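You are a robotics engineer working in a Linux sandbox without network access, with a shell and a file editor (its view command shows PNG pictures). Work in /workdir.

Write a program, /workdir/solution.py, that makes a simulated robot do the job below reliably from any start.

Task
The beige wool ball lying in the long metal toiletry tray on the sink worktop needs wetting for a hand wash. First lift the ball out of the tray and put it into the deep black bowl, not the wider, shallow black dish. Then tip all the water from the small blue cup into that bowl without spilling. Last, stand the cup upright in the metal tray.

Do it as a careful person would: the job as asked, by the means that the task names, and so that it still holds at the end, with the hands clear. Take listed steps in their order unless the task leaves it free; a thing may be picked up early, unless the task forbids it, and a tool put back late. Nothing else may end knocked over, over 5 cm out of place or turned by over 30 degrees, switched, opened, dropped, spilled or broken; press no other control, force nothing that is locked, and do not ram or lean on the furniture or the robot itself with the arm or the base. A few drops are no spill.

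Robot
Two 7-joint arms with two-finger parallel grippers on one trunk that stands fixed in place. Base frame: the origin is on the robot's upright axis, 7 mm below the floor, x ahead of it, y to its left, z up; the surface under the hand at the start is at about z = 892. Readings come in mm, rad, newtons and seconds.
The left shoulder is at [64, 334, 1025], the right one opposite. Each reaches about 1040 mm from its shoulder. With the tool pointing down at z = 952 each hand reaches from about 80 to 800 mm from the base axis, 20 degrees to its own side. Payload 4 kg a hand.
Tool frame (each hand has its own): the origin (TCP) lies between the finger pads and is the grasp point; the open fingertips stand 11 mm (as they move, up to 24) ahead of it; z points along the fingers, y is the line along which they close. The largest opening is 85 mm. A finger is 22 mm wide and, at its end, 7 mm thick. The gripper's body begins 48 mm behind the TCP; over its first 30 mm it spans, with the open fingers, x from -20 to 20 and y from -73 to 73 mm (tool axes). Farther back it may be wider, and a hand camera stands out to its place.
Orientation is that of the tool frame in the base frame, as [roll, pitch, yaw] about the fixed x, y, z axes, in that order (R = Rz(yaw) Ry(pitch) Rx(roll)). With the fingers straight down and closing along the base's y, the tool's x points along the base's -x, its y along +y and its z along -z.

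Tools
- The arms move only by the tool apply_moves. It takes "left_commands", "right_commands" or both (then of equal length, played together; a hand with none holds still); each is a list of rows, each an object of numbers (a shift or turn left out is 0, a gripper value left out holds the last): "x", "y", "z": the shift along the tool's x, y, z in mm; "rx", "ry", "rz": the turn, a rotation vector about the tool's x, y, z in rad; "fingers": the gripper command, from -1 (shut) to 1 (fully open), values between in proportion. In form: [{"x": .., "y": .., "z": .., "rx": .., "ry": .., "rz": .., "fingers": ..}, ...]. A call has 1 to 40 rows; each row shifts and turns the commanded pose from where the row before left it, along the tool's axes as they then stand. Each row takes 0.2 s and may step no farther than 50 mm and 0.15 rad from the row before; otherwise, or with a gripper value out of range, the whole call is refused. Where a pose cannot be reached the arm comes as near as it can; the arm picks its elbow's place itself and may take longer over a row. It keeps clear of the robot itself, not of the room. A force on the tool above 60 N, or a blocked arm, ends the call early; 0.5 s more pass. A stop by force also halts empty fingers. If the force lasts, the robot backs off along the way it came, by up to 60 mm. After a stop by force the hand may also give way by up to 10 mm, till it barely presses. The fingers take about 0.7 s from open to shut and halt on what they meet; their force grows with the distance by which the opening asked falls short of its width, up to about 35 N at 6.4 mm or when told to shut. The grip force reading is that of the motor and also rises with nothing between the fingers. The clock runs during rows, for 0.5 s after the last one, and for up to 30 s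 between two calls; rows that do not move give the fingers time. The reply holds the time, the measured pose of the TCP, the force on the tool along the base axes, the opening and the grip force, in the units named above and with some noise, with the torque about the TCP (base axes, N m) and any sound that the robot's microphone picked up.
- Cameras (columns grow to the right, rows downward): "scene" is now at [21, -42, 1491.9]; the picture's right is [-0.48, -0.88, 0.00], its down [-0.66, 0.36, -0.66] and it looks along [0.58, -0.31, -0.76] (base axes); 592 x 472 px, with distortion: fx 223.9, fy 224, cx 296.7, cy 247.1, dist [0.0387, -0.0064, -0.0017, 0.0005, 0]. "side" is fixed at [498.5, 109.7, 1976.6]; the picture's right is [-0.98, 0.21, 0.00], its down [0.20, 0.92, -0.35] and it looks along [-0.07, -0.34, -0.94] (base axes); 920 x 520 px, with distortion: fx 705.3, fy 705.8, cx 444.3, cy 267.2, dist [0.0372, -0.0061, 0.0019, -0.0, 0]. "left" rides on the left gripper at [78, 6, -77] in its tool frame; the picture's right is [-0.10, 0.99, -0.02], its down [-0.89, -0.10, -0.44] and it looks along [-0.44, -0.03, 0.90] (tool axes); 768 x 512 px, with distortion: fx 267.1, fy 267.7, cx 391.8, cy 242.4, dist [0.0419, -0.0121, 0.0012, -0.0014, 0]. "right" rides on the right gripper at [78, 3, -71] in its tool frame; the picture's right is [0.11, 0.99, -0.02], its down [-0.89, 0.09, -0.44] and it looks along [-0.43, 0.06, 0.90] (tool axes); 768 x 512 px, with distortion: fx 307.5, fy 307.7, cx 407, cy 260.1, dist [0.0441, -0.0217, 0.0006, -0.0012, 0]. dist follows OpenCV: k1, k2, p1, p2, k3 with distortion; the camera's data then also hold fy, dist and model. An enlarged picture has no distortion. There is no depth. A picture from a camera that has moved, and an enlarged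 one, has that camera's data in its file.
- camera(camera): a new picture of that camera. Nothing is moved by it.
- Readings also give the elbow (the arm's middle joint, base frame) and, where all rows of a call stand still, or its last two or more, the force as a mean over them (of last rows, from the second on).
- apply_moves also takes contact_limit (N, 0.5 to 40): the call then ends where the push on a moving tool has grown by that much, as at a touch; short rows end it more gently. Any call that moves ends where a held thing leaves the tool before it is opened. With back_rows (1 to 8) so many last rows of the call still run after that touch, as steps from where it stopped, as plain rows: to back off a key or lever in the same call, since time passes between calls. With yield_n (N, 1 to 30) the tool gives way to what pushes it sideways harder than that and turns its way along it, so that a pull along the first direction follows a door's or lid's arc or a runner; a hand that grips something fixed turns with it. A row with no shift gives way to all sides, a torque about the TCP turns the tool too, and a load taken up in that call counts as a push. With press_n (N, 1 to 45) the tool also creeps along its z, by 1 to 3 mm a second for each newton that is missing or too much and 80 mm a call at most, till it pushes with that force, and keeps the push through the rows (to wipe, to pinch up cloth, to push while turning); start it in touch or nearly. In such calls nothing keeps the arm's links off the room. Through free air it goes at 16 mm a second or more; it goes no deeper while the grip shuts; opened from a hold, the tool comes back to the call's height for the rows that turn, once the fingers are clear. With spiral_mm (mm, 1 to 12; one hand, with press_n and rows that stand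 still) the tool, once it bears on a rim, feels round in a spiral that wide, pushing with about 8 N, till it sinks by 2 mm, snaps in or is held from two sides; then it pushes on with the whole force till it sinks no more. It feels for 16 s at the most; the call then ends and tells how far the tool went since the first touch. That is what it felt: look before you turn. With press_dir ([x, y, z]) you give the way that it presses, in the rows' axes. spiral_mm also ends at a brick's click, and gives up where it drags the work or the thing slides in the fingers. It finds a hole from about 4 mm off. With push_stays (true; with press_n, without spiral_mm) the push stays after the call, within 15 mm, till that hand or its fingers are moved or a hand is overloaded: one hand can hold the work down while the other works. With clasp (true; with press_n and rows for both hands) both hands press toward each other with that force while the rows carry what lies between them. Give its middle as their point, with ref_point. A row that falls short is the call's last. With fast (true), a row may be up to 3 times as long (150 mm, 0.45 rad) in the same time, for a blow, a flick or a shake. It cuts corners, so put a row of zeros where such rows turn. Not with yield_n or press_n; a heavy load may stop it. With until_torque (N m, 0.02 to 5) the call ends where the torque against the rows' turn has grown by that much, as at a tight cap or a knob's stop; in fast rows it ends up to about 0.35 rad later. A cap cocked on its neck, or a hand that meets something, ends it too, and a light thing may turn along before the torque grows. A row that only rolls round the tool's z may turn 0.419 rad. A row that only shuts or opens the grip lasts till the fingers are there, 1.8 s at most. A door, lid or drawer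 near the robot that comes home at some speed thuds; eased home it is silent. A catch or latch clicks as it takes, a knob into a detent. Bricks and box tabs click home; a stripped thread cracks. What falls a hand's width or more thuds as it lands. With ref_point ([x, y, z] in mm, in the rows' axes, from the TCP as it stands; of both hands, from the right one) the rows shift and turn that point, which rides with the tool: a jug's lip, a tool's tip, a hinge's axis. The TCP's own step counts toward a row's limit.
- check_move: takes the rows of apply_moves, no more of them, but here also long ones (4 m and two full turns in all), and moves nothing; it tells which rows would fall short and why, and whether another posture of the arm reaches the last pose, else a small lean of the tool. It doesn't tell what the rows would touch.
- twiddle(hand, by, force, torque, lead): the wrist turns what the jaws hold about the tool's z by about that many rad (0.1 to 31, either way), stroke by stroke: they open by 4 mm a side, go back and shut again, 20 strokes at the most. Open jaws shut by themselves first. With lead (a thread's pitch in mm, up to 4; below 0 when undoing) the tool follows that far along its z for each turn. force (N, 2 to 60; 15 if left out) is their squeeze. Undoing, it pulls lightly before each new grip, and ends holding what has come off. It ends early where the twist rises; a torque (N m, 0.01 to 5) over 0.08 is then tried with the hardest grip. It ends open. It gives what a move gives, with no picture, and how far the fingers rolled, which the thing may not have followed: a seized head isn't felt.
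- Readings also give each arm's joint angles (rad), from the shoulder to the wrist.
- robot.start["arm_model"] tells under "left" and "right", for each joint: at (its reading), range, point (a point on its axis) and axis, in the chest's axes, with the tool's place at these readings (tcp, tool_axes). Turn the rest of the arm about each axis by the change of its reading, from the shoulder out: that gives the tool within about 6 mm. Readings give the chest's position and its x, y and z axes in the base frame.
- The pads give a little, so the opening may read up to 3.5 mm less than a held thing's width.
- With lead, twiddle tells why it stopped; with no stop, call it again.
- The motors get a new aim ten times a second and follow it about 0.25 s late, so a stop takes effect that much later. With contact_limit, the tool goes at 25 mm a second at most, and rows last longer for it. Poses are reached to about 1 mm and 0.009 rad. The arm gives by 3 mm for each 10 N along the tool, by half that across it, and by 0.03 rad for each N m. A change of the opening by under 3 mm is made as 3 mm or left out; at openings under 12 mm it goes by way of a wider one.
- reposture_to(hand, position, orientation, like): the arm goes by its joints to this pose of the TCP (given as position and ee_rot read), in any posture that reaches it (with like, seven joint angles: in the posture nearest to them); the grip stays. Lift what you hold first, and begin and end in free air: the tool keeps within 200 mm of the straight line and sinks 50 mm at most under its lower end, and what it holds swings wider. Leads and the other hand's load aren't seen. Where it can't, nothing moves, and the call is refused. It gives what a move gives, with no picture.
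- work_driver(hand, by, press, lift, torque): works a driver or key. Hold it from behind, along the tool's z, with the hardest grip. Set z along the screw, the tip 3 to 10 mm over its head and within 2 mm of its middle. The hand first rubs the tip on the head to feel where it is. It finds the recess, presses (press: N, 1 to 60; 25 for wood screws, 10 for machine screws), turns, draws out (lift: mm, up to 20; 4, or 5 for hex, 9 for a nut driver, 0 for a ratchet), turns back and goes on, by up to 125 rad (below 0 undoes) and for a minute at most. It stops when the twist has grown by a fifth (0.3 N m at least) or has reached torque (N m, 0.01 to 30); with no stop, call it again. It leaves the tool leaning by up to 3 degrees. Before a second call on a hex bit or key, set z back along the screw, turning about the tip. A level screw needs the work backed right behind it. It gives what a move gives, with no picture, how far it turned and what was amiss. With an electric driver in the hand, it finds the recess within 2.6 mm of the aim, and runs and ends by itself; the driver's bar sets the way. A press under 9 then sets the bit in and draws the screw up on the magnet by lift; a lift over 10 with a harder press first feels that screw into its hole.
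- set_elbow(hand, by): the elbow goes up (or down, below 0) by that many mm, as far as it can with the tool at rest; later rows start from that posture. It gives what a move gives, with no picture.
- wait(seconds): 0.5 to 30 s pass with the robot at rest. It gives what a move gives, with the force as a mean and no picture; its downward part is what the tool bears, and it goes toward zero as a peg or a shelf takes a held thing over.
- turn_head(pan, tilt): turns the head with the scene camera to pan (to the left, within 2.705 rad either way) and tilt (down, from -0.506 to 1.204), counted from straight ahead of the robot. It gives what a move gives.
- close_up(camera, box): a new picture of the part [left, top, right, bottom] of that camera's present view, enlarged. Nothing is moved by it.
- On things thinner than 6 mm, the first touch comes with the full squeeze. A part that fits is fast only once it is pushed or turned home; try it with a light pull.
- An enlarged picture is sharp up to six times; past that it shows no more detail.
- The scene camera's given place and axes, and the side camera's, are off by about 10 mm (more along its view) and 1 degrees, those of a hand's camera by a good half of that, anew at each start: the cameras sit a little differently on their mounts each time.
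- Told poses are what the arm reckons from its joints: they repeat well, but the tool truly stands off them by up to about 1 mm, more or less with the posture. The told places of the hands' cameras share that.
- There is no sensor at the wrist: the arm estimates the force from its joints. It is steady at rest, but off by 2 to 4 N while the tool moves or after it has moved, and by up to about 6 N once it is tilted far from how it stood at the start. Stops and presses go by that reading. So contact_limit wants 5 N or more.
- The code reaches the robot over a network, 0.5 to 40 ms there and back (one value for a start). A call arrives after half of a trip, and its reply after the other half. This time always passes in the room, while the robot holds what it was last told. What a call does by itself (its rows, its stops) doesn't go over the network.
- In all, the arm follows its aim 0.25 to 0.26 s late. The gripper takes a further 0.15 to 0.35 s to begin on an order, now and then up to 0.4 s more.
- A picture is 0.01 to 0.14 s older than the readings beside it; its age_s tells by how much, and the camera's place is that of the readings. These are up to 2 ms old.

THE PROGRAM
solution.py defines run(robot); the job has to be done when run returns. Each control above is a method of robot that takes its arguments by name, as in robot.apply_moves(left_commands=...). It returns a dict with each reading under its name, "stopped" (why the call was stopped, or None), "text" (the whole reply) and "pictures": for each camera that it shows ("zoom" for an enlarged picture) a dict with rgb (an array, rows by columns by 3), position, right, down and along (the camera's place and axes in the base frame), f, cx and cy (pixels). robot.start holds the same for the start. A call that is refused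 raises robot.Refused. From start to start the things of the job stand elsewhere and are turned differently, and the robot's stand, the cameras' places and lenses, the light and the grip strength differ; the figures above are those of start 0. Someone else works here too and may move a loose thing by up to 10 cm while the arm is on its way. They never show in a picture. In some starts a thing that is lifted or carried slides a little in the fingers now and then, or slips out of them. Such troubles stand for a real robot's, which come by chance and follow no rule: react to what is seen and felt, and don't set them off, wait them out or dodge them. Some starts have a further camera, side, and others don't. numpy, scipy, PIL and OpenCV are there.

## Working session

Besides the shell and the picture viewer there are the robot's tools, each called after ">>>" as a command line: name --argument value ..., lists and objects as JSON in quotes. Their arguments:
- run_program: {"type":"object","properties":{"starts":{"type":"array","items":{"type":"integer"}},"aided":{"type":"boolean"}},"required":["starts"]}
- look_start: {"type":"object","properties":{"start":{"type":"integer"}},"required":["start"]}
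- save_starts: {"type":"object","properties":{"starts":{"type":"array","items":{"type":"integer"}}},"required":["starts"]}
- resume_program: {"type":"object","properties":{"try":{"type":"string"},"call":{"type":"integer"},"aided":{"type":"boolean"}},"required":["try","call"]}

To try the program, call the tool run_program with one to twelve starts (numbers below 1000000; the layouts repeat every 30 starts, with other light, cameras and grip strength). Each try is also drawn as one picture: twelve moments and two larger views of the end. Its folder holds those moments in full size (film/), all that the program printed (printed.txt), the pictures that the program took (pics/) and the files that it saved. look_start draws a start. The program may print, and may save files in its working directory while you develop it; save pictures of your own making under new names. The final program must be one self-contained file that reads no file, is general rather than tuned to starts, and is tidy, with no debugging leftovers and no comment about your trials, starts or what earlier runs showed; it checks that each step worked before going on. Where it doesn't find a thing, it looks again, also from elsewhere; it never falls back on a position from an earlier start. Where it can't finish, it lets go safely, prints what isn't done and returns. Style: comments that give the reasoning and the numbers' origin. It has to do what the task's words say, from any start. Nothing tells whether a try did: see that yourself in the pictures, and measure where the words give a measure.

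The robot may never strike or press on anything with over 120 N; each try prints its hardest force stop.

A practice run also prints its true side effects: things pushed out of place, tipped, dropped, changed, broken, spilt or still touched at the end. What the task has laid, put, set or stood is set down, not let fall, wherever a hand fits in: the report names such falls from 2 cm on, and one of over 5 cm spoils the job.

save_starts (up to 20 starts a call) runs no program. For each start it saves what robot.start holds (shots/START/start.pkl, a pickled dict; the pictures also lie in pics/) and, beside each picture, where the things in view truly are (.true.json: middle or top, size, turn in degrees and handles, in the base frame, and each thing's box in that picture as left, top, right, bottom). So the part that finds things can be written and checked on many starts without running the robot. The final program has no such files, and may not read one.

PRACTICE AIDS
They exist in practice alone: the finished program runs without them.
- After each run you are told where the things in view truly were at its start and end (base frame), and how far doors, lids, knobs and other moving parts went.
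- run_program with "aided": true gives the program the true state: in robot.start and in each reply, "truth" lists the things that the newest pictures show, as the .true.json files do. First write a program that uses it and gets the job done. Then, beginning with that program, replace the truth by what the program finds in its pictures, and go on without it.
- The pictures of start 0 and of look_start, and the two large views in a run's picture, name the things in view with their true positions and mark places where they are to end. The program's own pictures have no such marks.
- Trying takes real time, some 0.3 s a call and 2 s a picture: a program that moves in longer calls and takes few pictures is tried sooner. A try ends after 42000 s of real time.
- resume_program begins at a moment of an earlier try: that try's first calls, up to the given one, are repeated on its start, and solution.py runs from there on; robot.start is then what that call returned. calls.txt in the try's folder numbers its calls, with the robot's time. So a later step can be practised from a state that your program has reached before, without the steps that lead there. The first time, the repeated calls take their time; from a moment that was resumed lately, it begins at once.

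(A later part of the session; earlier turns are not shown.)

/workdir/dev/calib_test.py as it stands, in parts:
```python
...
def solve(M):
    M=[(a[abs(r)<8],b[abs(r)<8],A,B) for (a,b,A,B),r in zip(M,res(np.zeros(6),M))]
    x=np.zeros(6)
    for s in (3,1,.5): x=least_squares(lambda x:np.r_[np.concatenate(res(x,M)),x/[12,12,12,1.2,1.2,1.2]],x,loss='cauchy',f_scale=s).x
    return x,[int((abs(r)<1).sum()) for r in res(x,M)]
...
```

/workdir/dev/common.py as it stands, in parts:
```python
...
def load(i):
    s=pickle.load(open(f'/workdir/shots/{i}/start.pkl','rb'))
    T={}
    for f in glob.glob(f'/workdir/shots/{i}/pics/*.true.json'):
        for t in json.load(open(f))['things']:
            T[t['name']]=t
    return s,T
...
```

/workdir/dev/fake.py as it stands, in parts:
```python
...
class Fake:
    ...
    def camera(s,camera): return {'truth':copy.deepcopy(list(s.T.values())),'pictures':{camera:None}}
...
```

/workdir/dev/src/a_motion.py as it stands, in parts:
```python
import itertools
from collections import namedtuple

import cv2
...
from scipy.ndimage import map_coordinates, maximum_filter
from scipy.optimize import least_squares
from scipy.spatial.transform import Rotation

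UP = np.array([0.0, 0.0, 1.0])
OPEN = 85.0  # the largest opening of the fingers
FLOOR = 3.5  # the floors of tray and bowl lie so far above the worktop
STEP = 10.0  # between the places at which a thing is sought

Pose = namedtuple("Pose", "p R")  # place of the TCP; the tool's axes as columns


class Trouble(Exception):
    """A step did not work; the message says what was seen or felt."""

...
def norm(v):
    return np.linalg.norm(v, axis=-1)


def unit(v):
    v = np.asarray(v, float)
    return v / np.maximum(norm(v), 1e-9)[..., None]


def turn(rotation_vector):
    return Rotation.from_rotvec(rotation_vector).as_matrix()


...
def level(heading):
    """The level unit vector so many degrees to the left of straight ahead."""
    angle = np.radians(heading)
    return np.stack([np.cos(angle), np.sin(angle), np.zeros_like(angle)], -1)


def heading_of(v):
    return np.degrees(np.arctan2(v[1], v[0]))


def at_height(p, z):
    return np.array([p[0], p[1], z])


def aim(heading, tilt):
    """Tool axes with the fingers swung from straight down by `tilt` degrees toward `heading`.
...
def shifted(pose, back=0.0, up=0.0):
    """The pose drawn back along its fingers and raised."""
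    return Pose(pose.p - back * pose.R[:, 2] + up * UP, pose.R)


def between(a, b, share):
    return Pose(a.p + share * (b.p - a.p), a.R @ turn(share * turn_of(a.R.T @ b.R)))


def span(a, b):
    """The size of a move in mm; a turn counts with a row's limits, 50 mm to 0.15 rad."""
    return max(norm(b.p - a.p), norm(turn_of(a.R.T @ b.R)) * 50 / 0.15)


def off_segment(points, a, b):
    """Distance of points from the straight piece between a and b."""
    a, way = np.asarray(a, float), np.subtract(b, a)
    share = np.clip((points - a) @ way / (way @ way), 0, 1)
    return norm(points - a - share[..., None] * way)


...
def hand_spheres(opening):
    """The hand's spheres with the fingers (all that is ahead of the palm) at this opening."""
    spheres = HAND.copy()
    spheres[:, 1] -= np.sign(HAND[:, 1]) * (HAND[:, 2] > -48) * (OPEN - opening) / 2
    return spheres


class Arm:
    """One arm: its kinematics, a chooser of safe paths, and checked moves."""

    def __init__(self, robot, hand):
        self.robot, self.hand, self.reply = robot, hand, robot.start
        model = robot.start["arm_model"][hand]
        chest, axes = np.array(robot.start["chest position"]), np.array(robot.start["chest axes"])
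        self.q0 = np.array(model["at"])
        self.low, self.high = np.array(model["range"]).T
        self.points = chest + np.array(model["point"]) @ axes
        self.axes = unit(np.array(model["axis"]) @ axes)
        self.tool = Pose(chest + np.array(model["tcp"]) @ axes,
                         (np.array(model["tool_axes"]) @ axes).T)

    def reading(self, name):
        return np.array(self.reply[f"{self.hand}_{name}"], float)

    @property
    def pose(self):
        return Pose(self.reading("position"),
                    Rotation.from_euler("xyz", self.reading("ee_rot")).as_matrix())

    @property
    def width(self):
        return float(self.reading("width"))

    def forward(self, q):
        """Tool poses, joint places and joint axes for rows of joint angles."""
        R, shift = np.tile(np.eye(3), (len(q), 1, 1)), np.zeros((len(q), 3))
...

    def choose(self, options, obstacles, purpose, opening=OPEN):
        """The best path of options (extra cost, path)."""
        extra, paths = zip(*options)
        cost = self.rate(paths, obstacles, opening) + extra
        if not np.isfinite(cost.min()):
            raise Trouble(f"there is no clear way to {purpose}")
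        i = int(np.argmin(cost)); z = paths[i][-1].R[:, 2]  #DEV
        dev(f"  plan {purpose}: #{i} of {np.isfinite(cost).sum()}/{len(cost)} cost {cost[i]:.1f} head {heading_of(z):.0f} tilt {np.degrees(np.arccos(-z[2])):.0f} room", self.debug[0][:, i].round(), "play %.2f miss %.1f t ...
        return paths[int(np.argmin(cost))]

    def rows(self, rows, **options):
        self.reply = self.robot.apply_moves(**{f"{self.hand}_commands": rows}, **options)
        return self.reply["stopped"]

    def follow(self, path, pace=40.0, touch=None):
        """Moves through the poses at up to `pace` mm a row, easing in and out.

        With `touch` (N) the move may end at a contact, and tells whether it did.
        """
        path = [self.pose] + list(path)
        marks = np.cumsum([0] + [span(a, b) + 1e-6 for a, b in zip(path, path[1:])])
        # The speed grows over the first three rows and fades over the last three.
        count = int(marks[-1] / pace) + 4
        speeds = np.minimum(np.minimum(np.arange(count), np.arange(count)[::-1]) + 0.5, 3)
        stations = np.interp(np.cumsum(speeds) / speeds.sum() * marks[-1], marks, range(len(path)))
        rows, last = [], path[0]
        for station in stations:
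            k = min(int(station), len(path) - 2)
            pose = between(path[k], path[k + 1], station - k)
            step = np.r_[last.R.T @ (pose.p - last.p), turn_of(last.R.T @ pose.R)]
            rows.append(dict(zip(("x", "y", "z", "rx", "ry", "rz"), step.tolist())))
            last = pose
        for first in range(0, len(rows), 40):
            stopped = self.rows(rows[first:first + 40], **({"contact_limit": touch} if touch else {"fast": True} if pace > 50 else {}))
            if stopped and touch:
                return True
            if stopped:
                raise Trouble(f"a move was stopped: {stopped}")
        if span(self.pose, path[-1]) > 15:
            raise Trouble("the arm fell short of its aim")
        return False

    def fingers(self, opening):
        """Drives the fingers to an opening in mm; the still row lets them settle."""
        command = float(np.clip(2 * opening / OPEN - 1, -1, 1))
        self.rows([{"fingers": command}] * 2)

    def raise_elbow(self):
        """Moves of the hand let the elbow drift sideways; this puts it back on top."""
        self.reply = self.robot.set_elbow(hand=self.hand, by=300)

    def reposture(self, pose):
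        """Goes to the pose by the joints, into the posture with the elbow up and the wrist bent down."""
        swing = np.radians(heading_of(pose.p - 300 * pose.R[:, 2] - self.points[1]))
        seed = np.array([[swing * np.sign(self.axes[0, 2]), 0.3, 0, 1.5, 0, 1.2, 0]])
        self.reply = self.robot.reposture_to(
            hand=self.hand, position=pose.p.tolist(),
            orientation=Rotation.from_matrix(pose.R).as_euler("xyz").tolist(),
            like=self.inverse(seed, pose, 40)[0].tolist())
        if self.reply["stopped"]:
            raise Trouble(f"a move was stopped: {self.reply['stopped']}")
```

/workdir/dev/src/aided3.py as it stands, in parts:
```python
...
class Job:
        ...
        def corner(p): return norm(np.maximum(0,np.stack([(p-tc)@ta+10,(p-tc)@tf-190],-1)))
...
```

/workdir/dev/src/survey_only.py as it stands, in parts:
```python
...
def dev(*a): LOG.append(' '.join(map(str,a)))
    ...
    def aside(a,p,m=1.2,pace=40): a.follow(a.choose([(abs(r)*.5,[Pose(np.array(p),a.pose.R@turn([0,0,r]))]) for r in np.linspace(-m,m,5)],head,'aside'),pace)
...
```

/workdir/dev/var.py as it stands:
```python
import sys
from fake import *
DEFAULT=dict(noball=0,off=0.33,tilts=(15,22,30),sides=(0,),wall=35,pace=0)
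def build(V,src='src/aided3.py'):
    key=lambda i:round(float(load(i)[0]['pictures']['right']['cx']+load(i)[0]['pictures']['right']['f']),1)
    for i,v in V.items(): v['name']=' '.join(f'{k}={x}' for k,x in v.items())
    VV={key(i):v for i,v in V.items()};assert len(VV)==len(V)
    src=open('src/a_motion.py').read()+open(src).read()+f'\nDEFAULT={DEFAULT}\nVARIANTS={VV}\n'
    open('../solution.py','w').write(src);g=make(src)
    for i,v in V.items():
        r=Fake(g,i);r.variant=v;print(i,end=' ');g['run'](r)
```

View /workdir/dev/z.png

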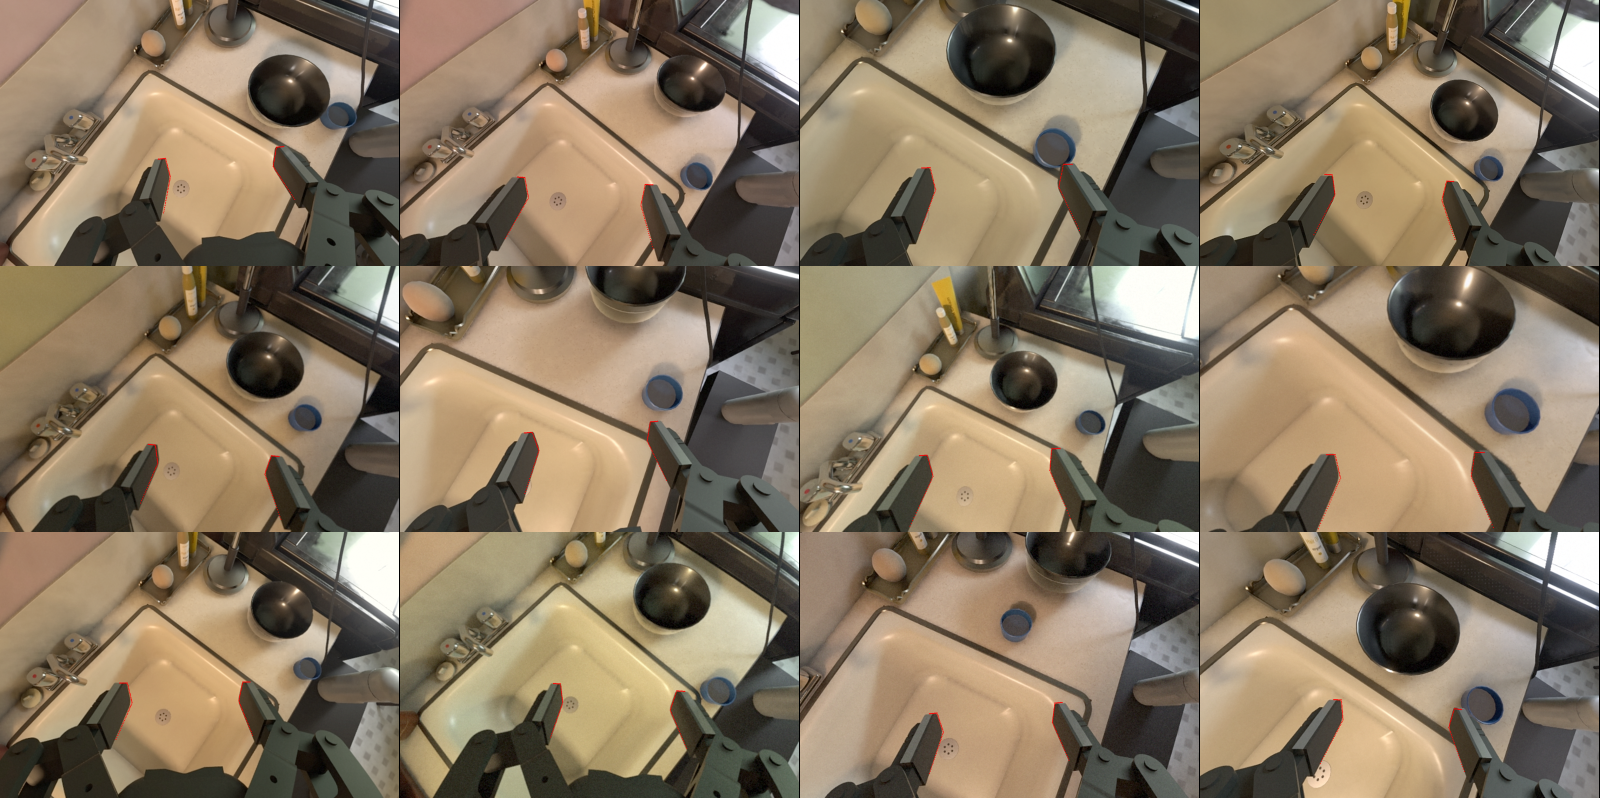

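```bash
cd /workdir/dev; cat var.py | head -20; mkdir -p old; cp src/*.py old/
cat > src/b_sight.py <<'E'


# ---------------------------------------------------------------- seeing

class View:
    """A picture of the hand's camera, as maps in which each thing stands out from its ground.

    The maps are made of logarithms, so their steps don't depend on exposure or colour cast.
    `blind` lists spheres in the tool frame that block the view: the fingers and their load.
    """

    def __init__(self, picture, tool, mount, blind=()):
        self.tool, self.mount = tool, mount
        self.told = Pose(np.array(picture["position"]),
                         np.column_stack([picture[axis] for axis in ("right", "down", "along")]))
        self.focal = np.array([picture["f"], picture.get("fy", picture["f"])])
        self.middle = np.array([picture["cx"], picture["cy"]])
        self.lens = np.array(picture.get("dist", np.zeros(5)))
        # Adding 12 grey levels keeps the grain of black things small.
        logs = np.log(cv2.GaussianBlur(picture["rgb"].astype(np.float32), (0, 0), 1.0) + 12)
        self.whole = logs.mean(2)
        for *centre, radius in blind:
            edge = self.project(horizon(tool.p + tool.R @ centre, radius, self.eye.p, 24))
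            cv2.fillConvexPoly(logs, np.int32(edge[np.isfinite(edge[:, 0])]), (np.nan,) * 3)
        light, warm = logs.mean(2), logs[..., 0] - logs[..., 2]
        # Most of what is bright is the cream of worktop and sink. The ball is up to 0.3 warmer
        # than that, the yellow toiletries far more, so warmth beyond 0.3 counts against beige.
        warm -= np.median(warm[light > np.nanmedian(light)])
        beige = light + np.minimum(warm, 0.9 - 2 * warm)
        self.maps = {"dark": -light, "blue": -warm, "beige": beige}

    @property
    def eye(self):
        """Where the camera truly is: the told place, shifted and turned by its mount's error."""
        return Pose(self.told.p + self.told.R @ self.mount[:3], self.told.R @ turn(self.mount[3:]))

    def project(self, points):
        """Pixels of points, by OpenCV's lens model; NaN for those beside or behind the camera."""
        eye = self.eye
        x, y, z = np.moveaxis((points - eye.p) @ eye.R, -1, 0)
        z = np.where(z > 0.45 * np.hypot(x, y), z, np.nan)
        x, y = x / z, y / z
        k1, k2, p1, p2, k3 = self.lens
        r = x * x + y * y
        stretch = 1 + r * (k1 + r * (k2 + r * k3)) + 2 * (p1 * y + p2 * x)
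        return np.stack([x * stretch + p2 * r, y * stretch + p1 * r], -1) * self.focal + self.middle


def circle(count):
    return level(np.arange(count) * 360 / count)


def horizon(centre, radius, eye, count):
    """The outline of spheres as seen from the eye, anticlockwise."""
    radius = np.asarray(radius)[..., None]
    toward, share = unit(eye - centre), np.minimum(radius / norm(eye - centre)[..., None], 1)
    across = unit(np.cross(toward, (1, 0, 0))) * radius * np.sqrt(1 - share ** 2)
    axes = np.stack([across, np.cross(toward, across)], -2)
    return (centre + radius * share * toward)[..., None, :] + circle(count)[:, :2] @ axes


def read(image, pixels):
    """The map's values at these pixels; NaN where it shows nothing."""
    places = np.nan_to_num([pixels[..., 1], pixels[..., 0]], nan=-9)
    return map_coordinates(image, places, order=1, cval=np.nan)


def outward(pixels):
    """The normals of an outline that runs anticlockwise in the picture."""
    return unit(np.gradient(pixels, axis=-2))[..., ::-1] * (-1, 1)


def fall(image, pixels, reach, shift=0):
    """By how much the map falls outward across outlines (moved out by `shift`) within a reach."""
    normals = outward(pixels)
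    return (read(image, pixels + (shift - reach) * normals)
            - read(image, pixels + (shift + reach) * normals))


def fit(outlines, start, slack, reaches=(8, 5, 3, 2)):
    """Changes numbers till the outlines that they give lie on edges of the pictures.

    outlines(numbers) lists (map, pixels, full contrast); slack is how far each number may be
    off. Each round seeks the steepest fall of the map across the outline, within a reach in
    pixels; faint edges and those that disagree with the rest count little.
    """
    def traced(change):
        return np.vstack([pixels for _, pixels, _ in outlines(start + slack * change)])

    change, units = np.zeros(len(start)), np.eye(len(start))
    for reach in reaches:
        ticks = np.linspace(-reach, reach, 21)
        gaps, trust, normals = [], [], []
        for image, pixels, full in outlines(start + slack * change):
            normals.append(outward(pixels))
            falls = fall(image, pixels, 1.5, ticks[:, None, None])
            gaps.append(ticks[falls.argmax(0)])
            trust.append(np.clip(2 * np.nan_to_num(falls.max(0)) / full, 0, 1) ** 2)
        gaps, trust, normals = map(np.concatenate, (gaps, trust, normals))
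        nudged = np.array([traced(change + 0.01 * one) for one in units])
        slopes = np.nan_to_num(((nudged - traced(change)) * normals).sum(2) / 0.01)
        step = np.zeros(len(start))
        for spread in np.linspace(1, 0.25, 8) * reach:
            weighed = slopes * trust / (1 + ((gaps - step @ slopes) / spread) ** 2)
            step = np.linalg.solve(weighed @ slopes.T + units, weighed @ gaps - change)
        change += step
    return start + slack * change


def grid(*axes):
    """All combinations of the axes' values, one in each row."""
    return np.stack(np.meshgrid(*axes, indexing="ij"), -1).reshape(-1, len(axes))


def around(middle, reach):
    return middle + np.arange(-reach, reach + 1, STEP)
E
cat > src/c_things.py <<'E'


# ---------------------------------------------------------------- the things

class Thing:
    """A thing of the job, known by its outline, with the views that show it where it now is.

    Its numbers are x, y and z of its foot and its size; its other measures are given as shares of
    that size. A kind of thing names the MAP on which it is higher than its ground, the step that
    counts as FULL contrast there, and the score above which it is CLEAR: about midway between
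    those of the thing itself and of look-alikes.
    """

    RAISED = 0.0  # of its foot above the worktop

    def __init__(self, numbers, views):
        self.numbers, self.views = numbers, list(views)

    @property
    def foot(self):
        return self.numbers[:3].copy()

    @property
    def size(self):
        return self.numbers[3]

    @property
    def height(self):
        return self.HEIGHT * self.size

    @property
    def centre(self):
        return self.foot + self.height / 2 * UP

    @property
    def score(self):
        return self.scores(self.numbers[None], self.views)[0]

    def checked(self, bonus=0.0):
        if self.score + bonus < self.CLEAR:
            raise Trouble(f"the {self.NAME} is not to be seen")
        return self

    @classmethod
    def trace(cls, numbers, view, count=64):
        return view.maps[cls.MAP], view.project(cls.outline(numbers, view.eye.p, count)), cls.FULL

    @classmethod
    def edges(cls, candidates, view, blur):
        """The contrast at each point of the candidates' outlines, if they may be `blur` mm off."""
        image, pixels, _ = cls.trace(candidates, view, 24 if blur else 64)
        reach = 2 + blur * view.focal[0] / norm(candidates[:, :3] - view.eye.p)
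        return fall(image, pixels, reach[:, None, None])

    @classmethod
    def scores(cls, candidates, views, blur=0):
        """The share of each candidate's outline that shows; a few hidden parts don't count."""
        edges = np.hstack([cls.edges(candidates, view, blur) for view in views])
        count = np.maximum(np.isfinite(edges).sum(1), 0.7 * edges.shape[1] / np.sqrt(len(views)))
        return np.nansum(np.clip(edges / cls.FULL, 0, 1), 1) / count

    @classmethod
    def fitted(cls, views, start, slack, **options):
        return cls(fit(lambda numbers: [cls.trace(numbers, view) for view in views],
                       start, slack[:len(start)], **options), views)

    @classmethod
    def find(cls, views, candidates, slack):
        """Fits the five most promising candidates to the views, and gives the best."""
        scores = np.concatenate([cls.scores(candidates[first:first + 5000], views, STEP / 2)
                                 for first in range(0, len(candidates), 5000)])
        fits = []
        for _ in range(5):
            start = candidates[scores.argmax()]
            scores[norm(candidates[:, :2] - start[:2]) < 1.5 * STEP] = -1
            fits.append(cls.fitted(views, start, slack))
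        cls.last = np.array([f.score for f in fits]), np.array([f.numbers for f in fits])  #DEV
        return max(fits, key=lambda thing: thing.score)


class Cup(Thing):
    """Its size is the rim's radius; about 68 mm across at the rim, 64 at the base and 30 high."""

    NAME, MAP, FULL, CLEAR = "cup", "blue", 0.5, 0.6
    HEIGHT, BASE = 0.89, 0.94

    @classmethod
    def outline(cls, numbers, eye, count):
        foot, size, out = numbers[..., None, :3], numbers[..., None, 3:], circle(count)
        rim, base = foot + size * (out + cls.HEIGHT * UP), foot + size * cls.BASE * out
        facing = ((eye - rim) * (cls.HEIGHT * out - (1 - cls.BASE) * UP)).sum(-1) > 0
        return np.where(facing[..., None], base, rim)  # the wall shows where it faces the eye

    def bareness(self, view):
        """Water looks grey, the bare floor deep blue and darker: this is then some 0.7 higher."""
        def ring(name, share):
            points = self.foot + share * (self.size * circle(48) + self.height * UP)
            return np.nanmedian(read(view.maps[name], view.project(points)))

        return ring("blue", 0.45) + ring("dark", 0.45) - ring("dark", 0.94)


class Bowl(Thing):
    """Its size is the rim's radius; about 180 mm across and 83 high, unlike the shallow dish.

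    The outline is the rim alone, since the glossy outside mirrors the bright worktop.
    """

    NAME, MAP, FULL, CLEAR = "bowl", "dark", 0.6, 0.35
    HEIGHT = 0.92
    # The inside from the middle to the rim's outer edge: radius and height.
    PROFILE = np.array(
        [(0, 0.05), (0.5, 0.05), (0.72, 0.2), (0.87, 0.5), (0.97, HEIGHT), (1.03, HEIGHT)])

    @classmethod
    def outline(cls, numbers, eye, count):
        return numbers[..., None, :3] + numbers[..., None, 3:] * (circle(count) + cls.HEIGHT * UP)

    @property
    def mouth(self):
        return self.foot + self.height * UP

    def distance(self, points):
        offsets, profile = points - self.foot, self.size * self.PROFILE
        section = np.stack([norm(offsets[..., :2]), offsets[..., 2]], -1)
        return np.min([off_segment(section, a, b) for a, b in zip(profile, profile[1:])], 0)

    def holds(self, thing):
        return norm((thing.foot - self.foot)[:2]) < 0.7 * self.size


class Ball(Thing):
    """Its size is its radius; it is about as wide as the cup, and a little flat where it lies."""

    NAME, MAP, FULL, CLEAR = "ball", "beige", 0.2, 0.5
    HEIGHT, RAISED = 1.94, FLOOR

    @classmethod
    def outline(cls, numbers, eye, count):
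        centre = numbers[..., :3] + cls.HEIGHT / 2 * numbers[..., 3:] * UP
        return horizon(centre, numbers[..., 3], eye, count)

    @classmethod
    def edges(cls, candidates, view, blur):
        """On the bare worktop its edge is faint, but it is sharp, and the wool inside is even."""
        if blur:
            return super().edges(candidates, view, blur)
        image, pixels, _ = cls.trace(candidates, view)
        return 3 * (fall(image, pixels, 2) - np.abs(fall(image, pixels, 2, -4)))


class Tray(Thing):
    """Its size is its length; about 279 by 108 mm and 17 high.

    It lies along the wall. Toiletries stand in its right half; a fifth number is the heading
    toward the left, free end.
    """

    NAME, MAP, FULL, CLEAR = "tray", "dark", 0.3, 0.4
    WIDTH, HEIGHT = 0.387, 0.062

    @classmethod
    def outline(cls, numbers, eye, count):
        corners = np.array([(1, 1), (-1, 1), (-1, -1), (1, -1), (1, 1)]) * (0.5, cls.WIDTH / 2)
        shares = (np.arange(count)[:, None] + 0.5) * 4 / count
        along, across = (np.interp(shares, range(5), values) for values in corners.T)
        foot, size, heading = numbers[..., None, :3], numbers[..., None, 3:4], numbers[..., 4:]
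        rim = along * level(heading) + across * level(heading + 90) + cls.HEIGHT * UP
        return foot + size * rim

    @classmethod
    def edges(cls, candidates, view, blur):
        """Its polished rim is both dark and bright, so the contrast is always taken well apart.

        The wall, the sink and the toiletries frame oblongs too, but these lack the free end.
        """
        edges = super().edges(candidates, view, 7)
        return np.minimum(edges, np.sort(np.nan_to_num(edges[:, -6:]))[:, [-2]])

    @property
    def axes(self):
        """Toward the free end and away from the wall, as columns."""
        return level(self.numbers[4] + np.array([0, 90])).T

    def holds(self, cup):
        room = self.size / 2 * np.array([1, self.WIDTH]) - cup.BASE * cup.size
        return all(np.abs((cup.foot - self.foot) @ self.axes) < room)
E
cat > src/d_scene.py <<'E'


def fingertips():
    """The outlines of the open pads in the tool frame, where the camera sees past them.

    From the gripper's data: 22 mm wide, 11 ahead of the TCP; the upper corner is chamfered.
    """
    corners = np.array([(-11, 0, -20), (-11, 0, 11), (8.3, 0, 11), (8.3, 6, 11)]) + (0, OPEN / 2, 0)
    line = np.vstack([np.linspace(a, b, count, endpoint=False)
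                      for a, b, count in zip(corners, corners[1:], (24, 16, 12))])
    return np.array([line * (1, -1, 1), line[::-1]])


class Scene:
    """What the right hand's camera has shown of the worktop and the things on it."""

    def __init__(self):
        self.mount = np.zeros(6)  # the camera's shift and turn on its bracket; all views share it
        self.fingers = self.top = self.cup = self.bowl = self.ball = self.tray = self.cord = None
        self.earlier = []  # things as seen before they were moved: they still tell of the worktop

    def take_in(self, views):
        """Finds everything in views past the open hand from several sides."""
        self.find_fingers(views)
        # Only the cup is blue, so it is sought in all of the right arm's reach and at all heights
        # of a worktop. It tells the others' level and, roughly, their sizes.
        places = np.arange(150, 1050, STEP), np.arange(-550, 100, STEP)
        cups = grid(*places, np.arange(810, 1050, 15), 35)
        self.cup = Cup.find(views, cups, (STEP, STEP, 20, 3)).checked()
        self.top, size = self.cup.numbers[2:]
        bowls = grid(*places, self.top, size * np.array([2.5, 2.66, 2.8]))
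        self.bowl = Bowl.find(views, bowls, (STEP, STEP, 3, 6)).checked()
        balls = grid(*places, self.top + FLOOR, size)
        self.ball = Ball.find(views, balls, (STEP, STEP, 5, 2)).checked()
        self.adjust()
        # The ball lies in the tray's free half, and the last view is the one that faces it.
        (x, y, _), length = self.ball.foot, 8.24 * self.cup.size
        trays = grid(around(x, 50), around(y - length / 4, 60), self.top, length, range(65, 116, 5))
        self.tray = Tray.find(views[-1:], trays, (STEP, STEP, 0, 5, 3)).checked()
        self.cord = self.find_cord(views)

    def find_fingers(self, views):
        """The fingers show how far the camera is off its told place: by up to some 20 mm."""
        view = views[0]
        dark = -np.max([view.whole for view in views], 0)  # only they are dark in every view
        tips = view.tool.p + fingertips() @ view.tool.R.T
        self.mount[:] = 0
        shifts = grid(np.arange(-12, 13, 1.5), np.arange(-12, 13, 1.5), np.arange(-27, 28, 3))
        pixels = view.project(tips - (shifts @ view.told.R.T)[:, None, None])
        contrast = np.minimum(np.nan_to_num(fall(dark, pixels, 3)), 0.8).mean(2)
        best = contrast.sum(1).argmax()
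        dev("fingers", contrast[best], shifts[best])  #DEV
        if contrast[best].min() < 0.35:  # half of what a finger has against the worktop
            raise Trouble("the fingers don't stand out in the pictures")
        self.mount[:3] = shifts[best]
        self.fingers = lambda: [(dark, pixels, 0.5) for pixels in view.project(tips)]

    def find_cord(self, views):
        """Two points of the hair dryer's cord, which rises from the worktop's front right corner.

        It is the straight line that is thin and dark in all views: sought coarsely by its foot
        and its slope toward the dryer, then more finely round the best.
        """
        thin = [np.minimum(cv2.morphologyEx(view.whole, cv2.MORPH_BLACKHAT, np.ones((13, 13))), 0.5)
                * np.isfinite(view.maps["dark"]) for view in views]
        lines = grid(np.arange(150, 450, 12), np.arange(-480, -180, 12), self.top,
                     np.arange(0.6, 1.1, 0.05), np.arange(-0.45, 0.05, 0.05), 1)
        finer = grid(*[(-1, 0, 1), (-1, 0, 1), 0] * 2) * (4, 4, 0, 0.016, 0.016, 0)
        for blur in (7, 3):
            points = lines[:, None, :3] + np.linspace(10, 280, 16)[:, None] * lines[:, None, 3:]
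            scores = sum(np.nansum(read(maximum_filter(image, blur), view.project(points)), 1)
                         for image, view in zip(thin, views))
            best = lines[np.argsort(-scores)[:200]]
            lines = (best[:, None] + finer).reshape(-1, 6)
        return best[0, :3], best[0, :3] + 500 * best[0, 3:]

    def adjust(self):
        """Fits the camera's mount, the worktop's height and the round things to all views."""
        things = self.earlier + [self.cup, self.bowl, self.ball]

        def outlines(numbers):
            self.mount[:], self.top = numbers[:6], numbers[6]
            traces = self.fingers()
            for thing, (x, y, size) in zip(things, numbers[7:].reshape(-1, 3)):
                thing.numbers = np.array([x, y, self.top + thing.RAISED, size])
                traces += [thing.trace(thing.numbers, view) for view in thing.views]
            return traces

        start = np.hstack([self.mount, self.top] + [thing.numbers[[0, 1, 3]] for thing in things])
        slack = [4, 4, 4, 0.008, 0.008, 0.008, 10] + [5, 5, 2] * len(things)
        outlines(fit(outlines, start, slack, (5, 3, 2, 2)))

    def displace(self, thing, foot):
        """Notes that a thing is no longer where its views show it."""
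        if thing.views and thing is not self.tray:
            self.earlier.append(type(thing)(thing.numbers, thing.views))
        thing.numbers, thing.views = np.r_[foot, thing.numbers[3:]], []

    def track(self, thing, views, reach=120):
        """Finds a standing thing anew; the usual reach covers a move of 10 cm.

        Its last place has a bonus, so that a look-alike can't win where it is partly hidden.
        """
        (x, y, _, *shape), z = thing.numbers, self.top + thing.RAISED
        slack, bonus = (STEP, STEP, 0, 0, 3), 0.15
        stayed = thing.fitted(views, np.array([x, y, z, *shape]), slack)
        moved = thing.find(views, grid(around(x, reach), around(y, reach), z, *shape), slack)
        dev(f"  track {thing.NAME} stayed {stayed.score:.2f}", (stayed.numbers - thing.numbers).round(1), f"moved {moved.score:.2f}", (moved.numbers - thing.numbers).round(1), "false %.2f" % max([0] + list(thing.last[0][norm(thing.last[1][:, :2] - stayed.numbers[:2]) > 15])))  #DEV
        found = moved.checked() if moved.score > stayed.score + bonus else stayed.checked(bonus)
        if norm(found.foot - thing.foot) > 6:  # more than two sightings of it differ
            self.displace(thing, found.foot)
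        thing.numbers = found.numbers
        thing.views += views
E
cat > src/e_job.py <<'E'


# ---------------------------------------------------------------- the ways
# A way is a list of poses with a cost of its own. It begins at a stop from which the camera sees
# the thing that it leads to. Arm.choose takes the one that best keeps off the obstacles.

def head_distance(points):
    return norm(points - (0, -20, 1500)) - 70  # round the scene camera


def obstacles(scene, *things):
    """What the arm must keep off, these small things included, and the room wanted round each."""
    tray = scene.tray

    def toiletries(points):
        """The tray's right half, and the hair dryer's stand up to 190 mm in front of it."""
        return norm(np.maximum(0, (points - tray.foot) @ tray.axes - (-10, 190)))

    def wall(points):
        return (points - tray.foot) @ tray.axes[:, 1] + tray.WIDTH * tray.size / 2 + 15

    def trunk(points):
        return off_segment(points, (-60, 0, 700), (-60, 0, 1450)) - 40

    def cord(points):
        """It is seen only to some 40 mm and gives way, so it is shunned widely but bars little."""
        return off_segment(points, *scene.cord) + 40

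    return ([(scene.bowl.distance, 12), (toiletries, 25), (wall, 15), (cord, 100), (trunk, 60),
             (head_distance, 40)]
            + [(lambda points, it=thing: norm(points - it.centre) - it.size, 25)
               for thing in things])


def route(start, stop):
    """To a stop: up first, then across on the side of the sink, where nothing stands."""
    middle, (_, y, z) = between(start, stop, 0.5), np.maximum(start.p, stop.p)
    return [Pose(at_height(start.p, z), start.R), Pose(np.array([middle.p[0], y, z]), middle.R)]


def ways_to_ball(scene):
    """From the front, since the wall and the hair dryer leave no room straight above the tray."""
    for heading, tilt in itertools.product(range(-90, 21, 10), range(30, 66, 5)):
        grasp = Pose(scene.ball.centre + 2 * UP, aim(heading, tilt))
        yield ((tilt - 40) / 30) ** 2, [shifted(grasp, 70, 70), shifted(grasp, 50, 15), grasp]


def ways_into_bowl(scene):
    """Steeply, to fit in, and to the edge of the flat floor, which leaves room for the cup."""
    bowl, radius = scene.bowl, scene.ball.size
    sides = (0, 60, -60, 180)  # of the floor, seen along the hand
    for heading, tilt, side in itertools.product(range(-120, 16, 15), (15, 22, 30), sides):
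        ahead, R = level(heading), aim(heading, tilt)
        # The squeezed ball is 3 mm taller, and its middle lies 5 mm ahead of the TCP.
        spot = bowl.foot + 0.33 * bowl.size * level(heading + side)
        down = Pose(spot + (FLOOR + radius + 2) * UP - 5 * R[:, 2], R)
        stop = Pose(bowl.mouth + (radius + 30) * UP - bowl.size * ahead, aim(heading, 35))
        entry = at_height((down.p + bowl.foot) / 2, bowl.mouth[2] + radius) - 10 * ahead
        way = [stop, Pose(entry, aim(heading, 30)), shifted(down, up=25), down]
        yield 0.5 * (side % 180 != 0), way  # the cup is tipped to the side


def ways_to_cup(scene):
    """Across the cup just under its rim, with the fingertips 9 mm above the worktop."""
    for heading in range(-110, 31, 10):
        grasp = Pose(scene.cup.foot + 24 * UP - 4 * level(heading), aim(heading, CUP_TILT))
        yield 0, [shifted(grasp, 40, 110), shifted(grasp, 25, 30), grasp]


def ways_to_pour(scene, hold):
    """Over the rim, down into the bowl and round; `hold` is the cup's foot in the tool frame."""
    bowl = scene.bowl
    for heading in range(-105, 16, 15):
        cost, poses = tipping(scene, hold, heading)
        (x, y, z), R = poses[0]
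        # From 60 mm before the rim the camera sees the bowl past the cup.
        stop = Pose(bowl.mouth + 55 * UP - (bowl.size + 60) * level(heading), R)
        yield cost, [stop, Pose(np.array([x, y, max(stop.p[2], z + 5)]), R)] + poses


def tipping(scene, hold, heading):
    """Poses that tip the cup by 120 degrees in steps of 5, over the best spot, and their cost.

    The cup turns about its own middle, while the hand keeps its heading, so that the wrist does
    most of the work by rolling. At each angle the cup is as low as bowl and ball allow, since
    water splashes the more the farther it falls.
    """
    cup, bowl, ball = scene.cup, scene.bowl, scene.ball
    upright, toward = aim(heading, CUP_TILT), level(heading + 25)
    turns = turn(np.cross(UP, toward) * np.radians(np.arange(0, 121, 5))[:, None]) @ upright
    turns = turn(UP * np.radians(heading - heading_of(turns[:, :, 2].T))[:, None]) @ turns
    # Hand and cup as spheres with 6 mm to spare, in tool axes from the cup's middle.
    middle = hold + cup.height / 2 * UP @ upright
    lip = (cup.size * toward + cup.height / 2 * UP) @ upright
    hand = hand_spheres(2 * cup.size)
    rings = [(cup.size - 1) * circle(18) + side * (cup.height / 2 - 2) * UP for side in (-1, 1)]
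    body = np.vstack([hand[:, :3] - middle, np.vstack(rings) @ upright])
    radii = np.r_[hand[:, 3], [2] * 36] + 6

    spots = np.vstack([at_height(bowl.foot, 0) + share * bowl.size * circle(12)
                       for share in (0.1, 0.2, 0.3, 0.4)])
    spheres = spots[:, None, None] + body @ turns.swapaxes(1, 2)  # by spot, angle and sphere
    out = norm((spheres - bowl.foot)[..., :2])
    inside_and_out = bowl.size * np.vstack([bowl.PROFILE, (1.6, 0.1)]).T
    ground = scene.top + np.interp(np.clip(bowl.size, out - radii, out + radii), *inside_and_out)
    overlap = (radii + ball.size) ** 2 - norm((spheres - ball.centre)[..., :2]) ** 2
    on_ball = np.where(overlap > 0, ball.centre[2] + np.sqrt(np.abs(overlap)), 0)
    heights = (np.maximum(ground + radii, on_ball) - spheres[..., 2]).max(-1)
    middles = spots[:, None] + heights[..., None] * UP

    # The water runs out between 15 and 60 degrees. It should leave the lip low down, well inside
    # the rim and beside the ball, from which it would bounce.
    lips = middles + turns @ lip
    drop = lips[:, 4:12, 2].mean(1) - bowl.mouth[2]
    inside = (bowl.size - norm((lips[:, 3:] - bowl.foot)[..., :2])).min(1)
    beside = (norm((lips[:, 3:13] - ball.centre)[..., :2]) - ball.size).min(1)
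    costs = drop / 10 + (np.maximum(0, 35 - inside) ** 2 + np.maximum(0, 15 - beside) ** 2) / 100
    best = costs.argmin()
    INFO[heading] = np.round([drop[best], inside[best], beside[best]])  #DEV
    return costs[best], [Pose(p - R @ middle, R) for p, R in zip(middles[best], turns)]


def ways_into_tray(scene, hold):
    """To the middle of the free half, where the fingers fit between its end and the toiletries."""
    tray = scene.tray
    spot = tray.foot + tray.size / 4 * tray.axes[:, 0] + FLOOR * UP
    for heading in range(-40, 21, 5):
        R = aim(heading, CUP_TILT)
        down = Pose(spot - R @ hold, R)
        # From 170 mm before the spot the camera sees the tray past the cup.
        stop = Pose(at_height(spot, scene.bowl.mouth[2] + 60) - 170 * level(heading), R)
        yield 0, [stop, shifted(down, 80, 70), shifted(down, up=35), down]


# ---------------------------------------------------------------- the job

# Places for the hand from which its camera overlooks the worktop, 200 mm or more above it and on
# the sink's side of the cord: x, y, z, heading and tilt. The third has the bright sink behind
# both fingers, and the last faces the wall.
LOOKOUTS = [Pose(np.array(place, float), aim(heading, tilt)) for *place, heading, tilt in (
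    (330, -140, 1230, -30, 38), (420, -120, 1210, -65, 33),
    (510, 20, 1190, -55, 42), (600, -80, 1200, -10, 48))]


class Job:
    """The steps, all done by the right hand. Each checks its result and can be begun again."""

    def __init__(self, robot):
        self.robot, self.arm, self.scene = robot, Arm(robot, "right"), Scene()
        self.troubles = Trouble, robot.Refused
        self.attempt = 0  # at the present step
        # The thing in the hand, the pose at which it was taken, and its foot in the tool frame.
        self.load = self.home = self.hold = None
        self.looks_of_cup = []  # its bareness at each look while it was held

    def insist(self, step):
        """Tries a step till it has worked, six times at most; tells whether it did."""
        for self.attempt in range(6):
            try:
                step()
                return True
            except self.troubles as trouble:
                print(f"Trouble: {trouble}")
                self.let_go()
        return False

    # ------------------------------------------------------------ the steps

    def get_ready(self):
        """The left hand makes room. The right one starts by the cord: it draws back, then aside."""
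        def shift(arm, place, roll, pace):
            ways = [(abs(angle) / 2, [Pose(np.array(place, float), arm.pose.R @ turn(angle * UP))])
                    for angle in np.linspace(-roll, roll, 5)]  # rolls keep the wrist off its end
            arm.follow(arm.choose(ways, [(head_distance, 40)]), pace)

        x, y, z = self.arm.pose.p
        shift(Arm(self.robot, "left", self.arm.reply), (330, 400, 1220), 1.2, 40)
        shift(self.arm, (min(x, 320), y, max(z, 1210)), 0.5, 20)
        shift(self.arm, (350, -130, 1220), 1.2, 40)
        self.arm.reposture(LOOKOUTS[0])

    def survey(self):
        self.scene.take_in(self.look_round())

    def move_ball(self):
        arm, scene, ball, bowl = self.arm, self.scene, self.scene.ball, self.scene.bowl
        self.find_again(ball, bowl)
        if bowl.holds(ball):
            return
        self.pick_up(ball, lambda: ways_to_ball(scene), squeeze=18)  # about 4 N on the soft wool
        arm.follow([shifted(self.home, 70, 70)], 25)
        stop, entry, above, down = self.approach(bowl, lambda: ways_into_bowl(scene))
        arm.follow([stop, entry, above], 20)
        arm.follow([down], 10, touch=7)
        if arm.pose.p[2] > down.p[2] + 20:
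            raise Trouble("the ball didn't get down to the bowl's floor")
        self.release([above, entry, stop])
        view = self.look()
        scene.track(bowl, [view])
        scene.track(ball, [view])
        if not bowl.holds(ball):
            raise Trouble("the ball isn't in the bowl")

    def pour(self):
        arm, scene, cup, bowl = self.arm, self.scene, self.scene.cup, self.scene.bowl
        self.find_again(cup, bowl)
        self.pick_up(cup, lambda: ways_to_cup(scene), CUP_SQUEEZE)
        self.need_firm_hold()
        stop, over, *poses = self.approach(bowl, lambda: ways_to_pour(scene, self.hold), GENTLE)
        self.need_firm_hold()
        arm.follow([stop, over, poses[0]], GENTLE)
        try:
            arm.follow(poses[1:], 45)  # in one brisk turn, so that nothing dribbles down the cup
            arm.rows([{}] * 3)  # for the last drops
        finally:  # the hand fits out of the bowl only the way it came, also after a stop
            reached = np.argmin([span(arm.pose, pose) for pose in poses])
            arm.follow([shifted(pose, up=15) for pose in poses[reached::-1]] + [over, stop], 48)
        self.check_hold()
        if self.looks_of_cup[-1] < min(self.looks_of_cup) + 0.35:
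            raise Trouble("there is still water in the cup")

    def stand_cup(self):
        arm, scene, cup, tray = self.arm, self.scene, self.scene.cup, self.scene.tray
        if not self.load:
            self.find_again(cup, tray)
            if tray.holds(cup):
                return
            self.pick_up(cup, lambda: ways_to_cup(scene), CUP_SQUEEZE)
        arm.raise_elbow()
        _, near, above, down = self.approach(tray, lambda: ways_into_tray(scene, self.hold))
        arm.follow([near, above], 30)
        if not arm.follow([shifted(down, up=-15)], 5, touch=6):
            raise Trouble("the cup didn't meet the tray's floor")
        self.check_hold()
        if cup.foot[2] > scene.top + tray.height - 4:
            raise Trouble("the cup stopped above the tray's floor")
        self.release([shifted(arm.pose, 25, 30), near])
        scene.track(cup, [self.look()])  # its outline fits only if it stands upright
        if not tray.holds(cup):
            raise Trouble("the cup doesn't stand inside the tray")

    def step_back(self):
        self.arm.follow(route(self.arm.pose, LOOKOUTS[-1]) + LOOKOUTS[-1:])

    # ------------------------------------------------------------ looking

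    def look(self, past_hand=True):
        picture = self.robot.camera(camera="right")["pictures"]["right"]
        blind = []
        if past_hand:
            blind = [sphere + (0, 0, 0, 5) for sphere in hand_spheres(self.arm.reading("width"))
                     if sphere[2] > -90]  # the rest is behind the camera
            blind += [(0, 0, 3, self.load.size + 8)] if self.load else []
        return View(picture, self.arm.pose, self.scene.mount, blind)

    def look_round(self):
        """Views from all lookouts; the next attempts take them from a little elsewhere."""
        views = []
        for place, R in LOOKOUTS:
            lookout = Pose(place + self.attempt % 3 * np.array([25, 20, 15]), R)
            self.arm.follow(route(self.arm.pose, lookout) + [lookout])
            views.append(self.look())
        return views

    def find_again(self, thing, goal):
        """After a trouble: looks for the thing from here, or next for both from the lookouts."""
        if self.attempt == 1:
            self.scene.track(thing, [self.look()])
        elif self.attempt > 1:
            self.arm.raise_elbow()
            views = self.look_round()
            self.scene.track(goal, views)
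            self.scene.track(thing, views, reach=500)

    def approach(self, thing, ways, pace=40):
        """Goes to the best way's stop and looks for the thing, anew if it has been moved.

        Gives the way on from there, fitted to what it saw.
        """
        arm, scene = self.arm, self.scene
        opening = 2 * self.load.size + LOOSE if self.load else OPEN
        shunned = obstacles(scene, *([scene.cup] if thing is scene.ball else []))
        for _ in range(3):
            paths = [(cost, route(arm.pose, way[0]) + way) for cost, way in ways()]
            arm.follow(arm.choose(paths, shunned, opening)[:3], pace)
            if self.load:
                self.check_hold()
            scene.track(thing, [self.look()])
            onward = [(cost, way) for cost, way in ways() if span(arm.pose, way[0]) < 20]
            if onward:
                return arm.choose(onward, shunned, opening)
        raise Trouble(f"the {thing.NAME} doesn't stay in its place")

    # ------------------------------------------------------------ holding

    def pick_up(self, thing, ways, squeeze):
        """Grips the thing `squeeze` mm narrower than it is, and lifts it off its ground."""
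        arm, scene = self.arm, self.scene
        arm.raise_elbow()
        _, near, grasp = self.approach(thing, ways)
        arm.follow([near])
        before = thing.foot
        scene.track(thing, [self.look()])
        scene.adjust()
        shift = thing.foot - before
        if norm(shift) > 15:
            raise Trouble(f"the {thing.NAME} has moved")
        if arm.follow([Pose(pose.p + shift, pose.R) for pose in (near, grasp)], 10, touch=10):
            raise Trouble(f"the hand touched something on its way to the {thing.NAME}")
        arm.fingers(2 * thing.size - squeeze)
        scene.displace(thing, thing.foot)
        if thing is scene.cup:  # how large it looks while it still stands is the gauge for a slide
            thing.numbers = Cup.fitted([self.look(past_hand=False)], thing.numbers, (5, 5, 0, 2),
                                       reaches=NEAR_REACHES).checked().numbers
        self.load, self.home = thing, arm.pose
        self.hold = (thing.foot - self.home.p) @ self.home.R
        arm.follow([shifted(self.home, up=25)], 10)
        self.check_hold()

    def check_hold(self):
        """Feels that the load is there, and sees how the cup sits and what is in it."""
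        pose, cup = self.arm.pose, self.scene.cup
        if not self.arm.grips:
            raise Trouble(f"the {self.load.NAME} isn't in the hand")
        if self.load is cup:
            view, expected = self.look(past_hand=False), pose.p + pose.R @ self.hold
            cup.numbers = Cup.fitted([view], np.r_[expected, cup.size], (5, 5, 10, 0),
                                     reaches=NEAR_REACHES).checked(0.15).numbers
            dev("  in hand", (cup.foot - expected).round(1), "bare %.2f" % cup.bareness(view))  #DEV
            if cup.foot[2] < expected[2] - 3:  # it slides downward only; less is within the error
                self.hold = (cup.foot - pose.p) @ pose.R
            self.looks_of_cup.append(cup.bareness(view))
            cup.numbers[:3] = pose.p + pose.R @ self.hold

    def need_firm_hold(self):
        """The pads overlap the cup's wall by 19 mm; a full cup wants more than half of that."""
        if (self.home.p + self.home.R @ self.hold)[2] < self.scene.top - 8:
            raise Trouble("the cup has slid down in the fingers")

    def release(self, way_out):
        """Opens fully only outside, so that the fingers touch nothing beside the load."""
        if self.load:
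            self.scene.displace(self.load, self.arm.pose.p + self.arm.pose.R @ self.hold)
            self.arm.fingers(2 * self.load.size + LOOSE)
            self.load = None
        self.arm.follow(way_out, 20)
        self.arm.fingers(OPEN)

    def let_go(self):
        """After a trouble: sets what is still held down where it was taken, and backs off."""
        arm = self.arm
        if self.scene.cord is None:  # the hand has not come down yet
            return
        clear = self.scene.bowl.mouth[2] + 65  # at this height a load passes over the bowl
        if self.load and arm.grips:
            with suppress(*self.troubles):
                if norm((arm.pose.p - self.home.p)[:2]) > 10:
                    over = Pose(at_height(self.home.p, clear), self.home.R)
                    arm.follow(route(arm.pose, over) + [over, shifted(self.home, up=30)], GENTLE)
            with suppress(*self.troubles):
                arm.follow([Pose(at_height(arm.pose.p, self.home.p[2] - 2), arm.pose.R)], 4, 6)
        with suppress(*self.troubles):
            self.release([shifted(arm.pose, 25, 30),
                          shifted(arm.pose, 40, max(30, clear - 20 - arm.pose.p[2]))])


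def run(robot):
    job = Job(robot)
    steps = [(job.get_ready, "bring the hand over the worktop"),
             (job.survey, "find the things"),
             (job.move_ball, "put the ball into the bowl"),
             (job.pour, "tip the water into the bowl"),
             (job.stand_cup, "stand the cup in the tray"),
             (job.step_back, "take the hand away")]
    while steps and job.insist(steps[0][0]):
        steps.pop(0)
    print("Not done: " + ", ".join(name for _, name in steps) if steps else "The job is done.")
E
python3 - <<'E'
s=open('src/a_motion.py').read()
s=s.replace('''import itertools
from collections import namedtuple
''','''"""Wets the wool ball: ball into the deep bowl, the cup's water after it, the cup into the tray.

The right hand does the job and its camera does all the seeing. Things are found by fitting their
outlines to pictures from several sides, and are looked for again just before the hand gets to
them. Lengths are in mm in the base frame; headings and tilts are in degrees.
"""
import itertools
from collections import namedtuple
from contextlib import suppress
''').replace("from scipy.optimize import least_squares\n","")
s=s.replace('''STEP = 10.0  # between the places at which a thing is sought
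''','''STEP = 10.0  # between the places at which a thing is sought
NEAR_REACHES = (32, 16, 8, 4, 3)  # pixels in which the held cup's edge is sought; 3 are 1 mm
LOOSE = 10.0  # so much wider than a thing the fingers open to let it go
CUP_TILT = 55  # flat enough to pour by rolling the wrist, steep enough to keep it off the worktop
CUP_SQUEEZE = 9.0  # the fingers reach their full force at 6.4 mm
GENTLE = 15  # mm a row (75 mm/s) with a full cup, so that the water doesn't slop
''')
s=s.replace('''    def __init__(self, robot, hand):
        self.robot, self.hand, self.reply = robot, hand, robot.start''','''    def __init__(self, robot, hand, reply):
        self.robot, self.hand, self.reply = robot, hand, reply''')
s=s.replace('''    @property
    def width(self):
        return float(self.reading("width"))
''','''    @property
    def grips(self):
        return self.reading("finger_force") > 1  # empty fingers read 0.1 N, the soft ball 4
''')
s=s.replace("def choose(self, options, obstacles, purpose, opening=OPEN):","def choose(self, options, obstacles, opening=OPEN):").replace('f"there is no clear way to {purpose}"','"there is no clear way for the arm"').replace("plan {purpose}:","plan:").replace("z = paths[i][-1].R[:, 2]","z = paths[i][min(4, len(paths[i]) - 1)].R[:, 2]")
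s=s.replace('''        for first in range(0, len(rows), 40):
            stopped = self.rows(rows[first:first + 40], **({"contact_limit": touch} if touch else {"fast": True} if pace > 50 else {}))''','''        options = {"contact_limit": touch} if touch else {}
        for first in range(0, len(rows), 40):  # a call takes 40 rows at most
            stopped = self.rows(rows[first:first + 40], **options)''')
s=s.replace('''        command = float(np.clip(2 * opening / OPEN - 1, -1, 1))
''','''        # Nearly open is made fully open, since a later change by under 3 mm might be left out.
        command = 1.0 if opening > OPEN - 4 else float(2 * opening / OPEN - 1)
''')
s=s.replace('"""Goes to the pose by the joints, into the posture with the elbow up and the wrist bent down."""','"""Goes to the pose by the joints, into the posture with elbow up and wrist bent down."""')
open('src/a_motion.py','w').write(s)
s=open('src/e_job.py').read().replace('Arm(robot, "right"), Scene()','Arm(robot, "right", robot.start), Scene()')
open('src/e_job.py','w').write(s)
E
```

```text
import sys
from fake import *
DEFAULT=dict(noball=0,off=0.33,tilts=(15,22,30),sides=(0,),wall=35,pace=0)
def build(V,src='src/aided3.py'):
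    key=lambda i:round(float(load(i)[0]['pictures']['right']['cx']+load(i)[0]['pictures']['right']['f']),1)
    for i,v in V.items(): v['name']=' '.join(f'{k}={x}' for k,x in v.items())
    VV={key(i):v for i,v in V.items()};assert len(VV)==len(V)
    src=open('src/a_motion.py').read()+open(src).read()+f'\nDEFAULT={DEFAULT}\nVARIANTS={VV}\n'
    open('../solution.py','w').write(src);g=make(src)
    for i,v in V.items():
        r=Fake(g,i);r.variant=v;print(i,end=' ');g['run'](r)
```

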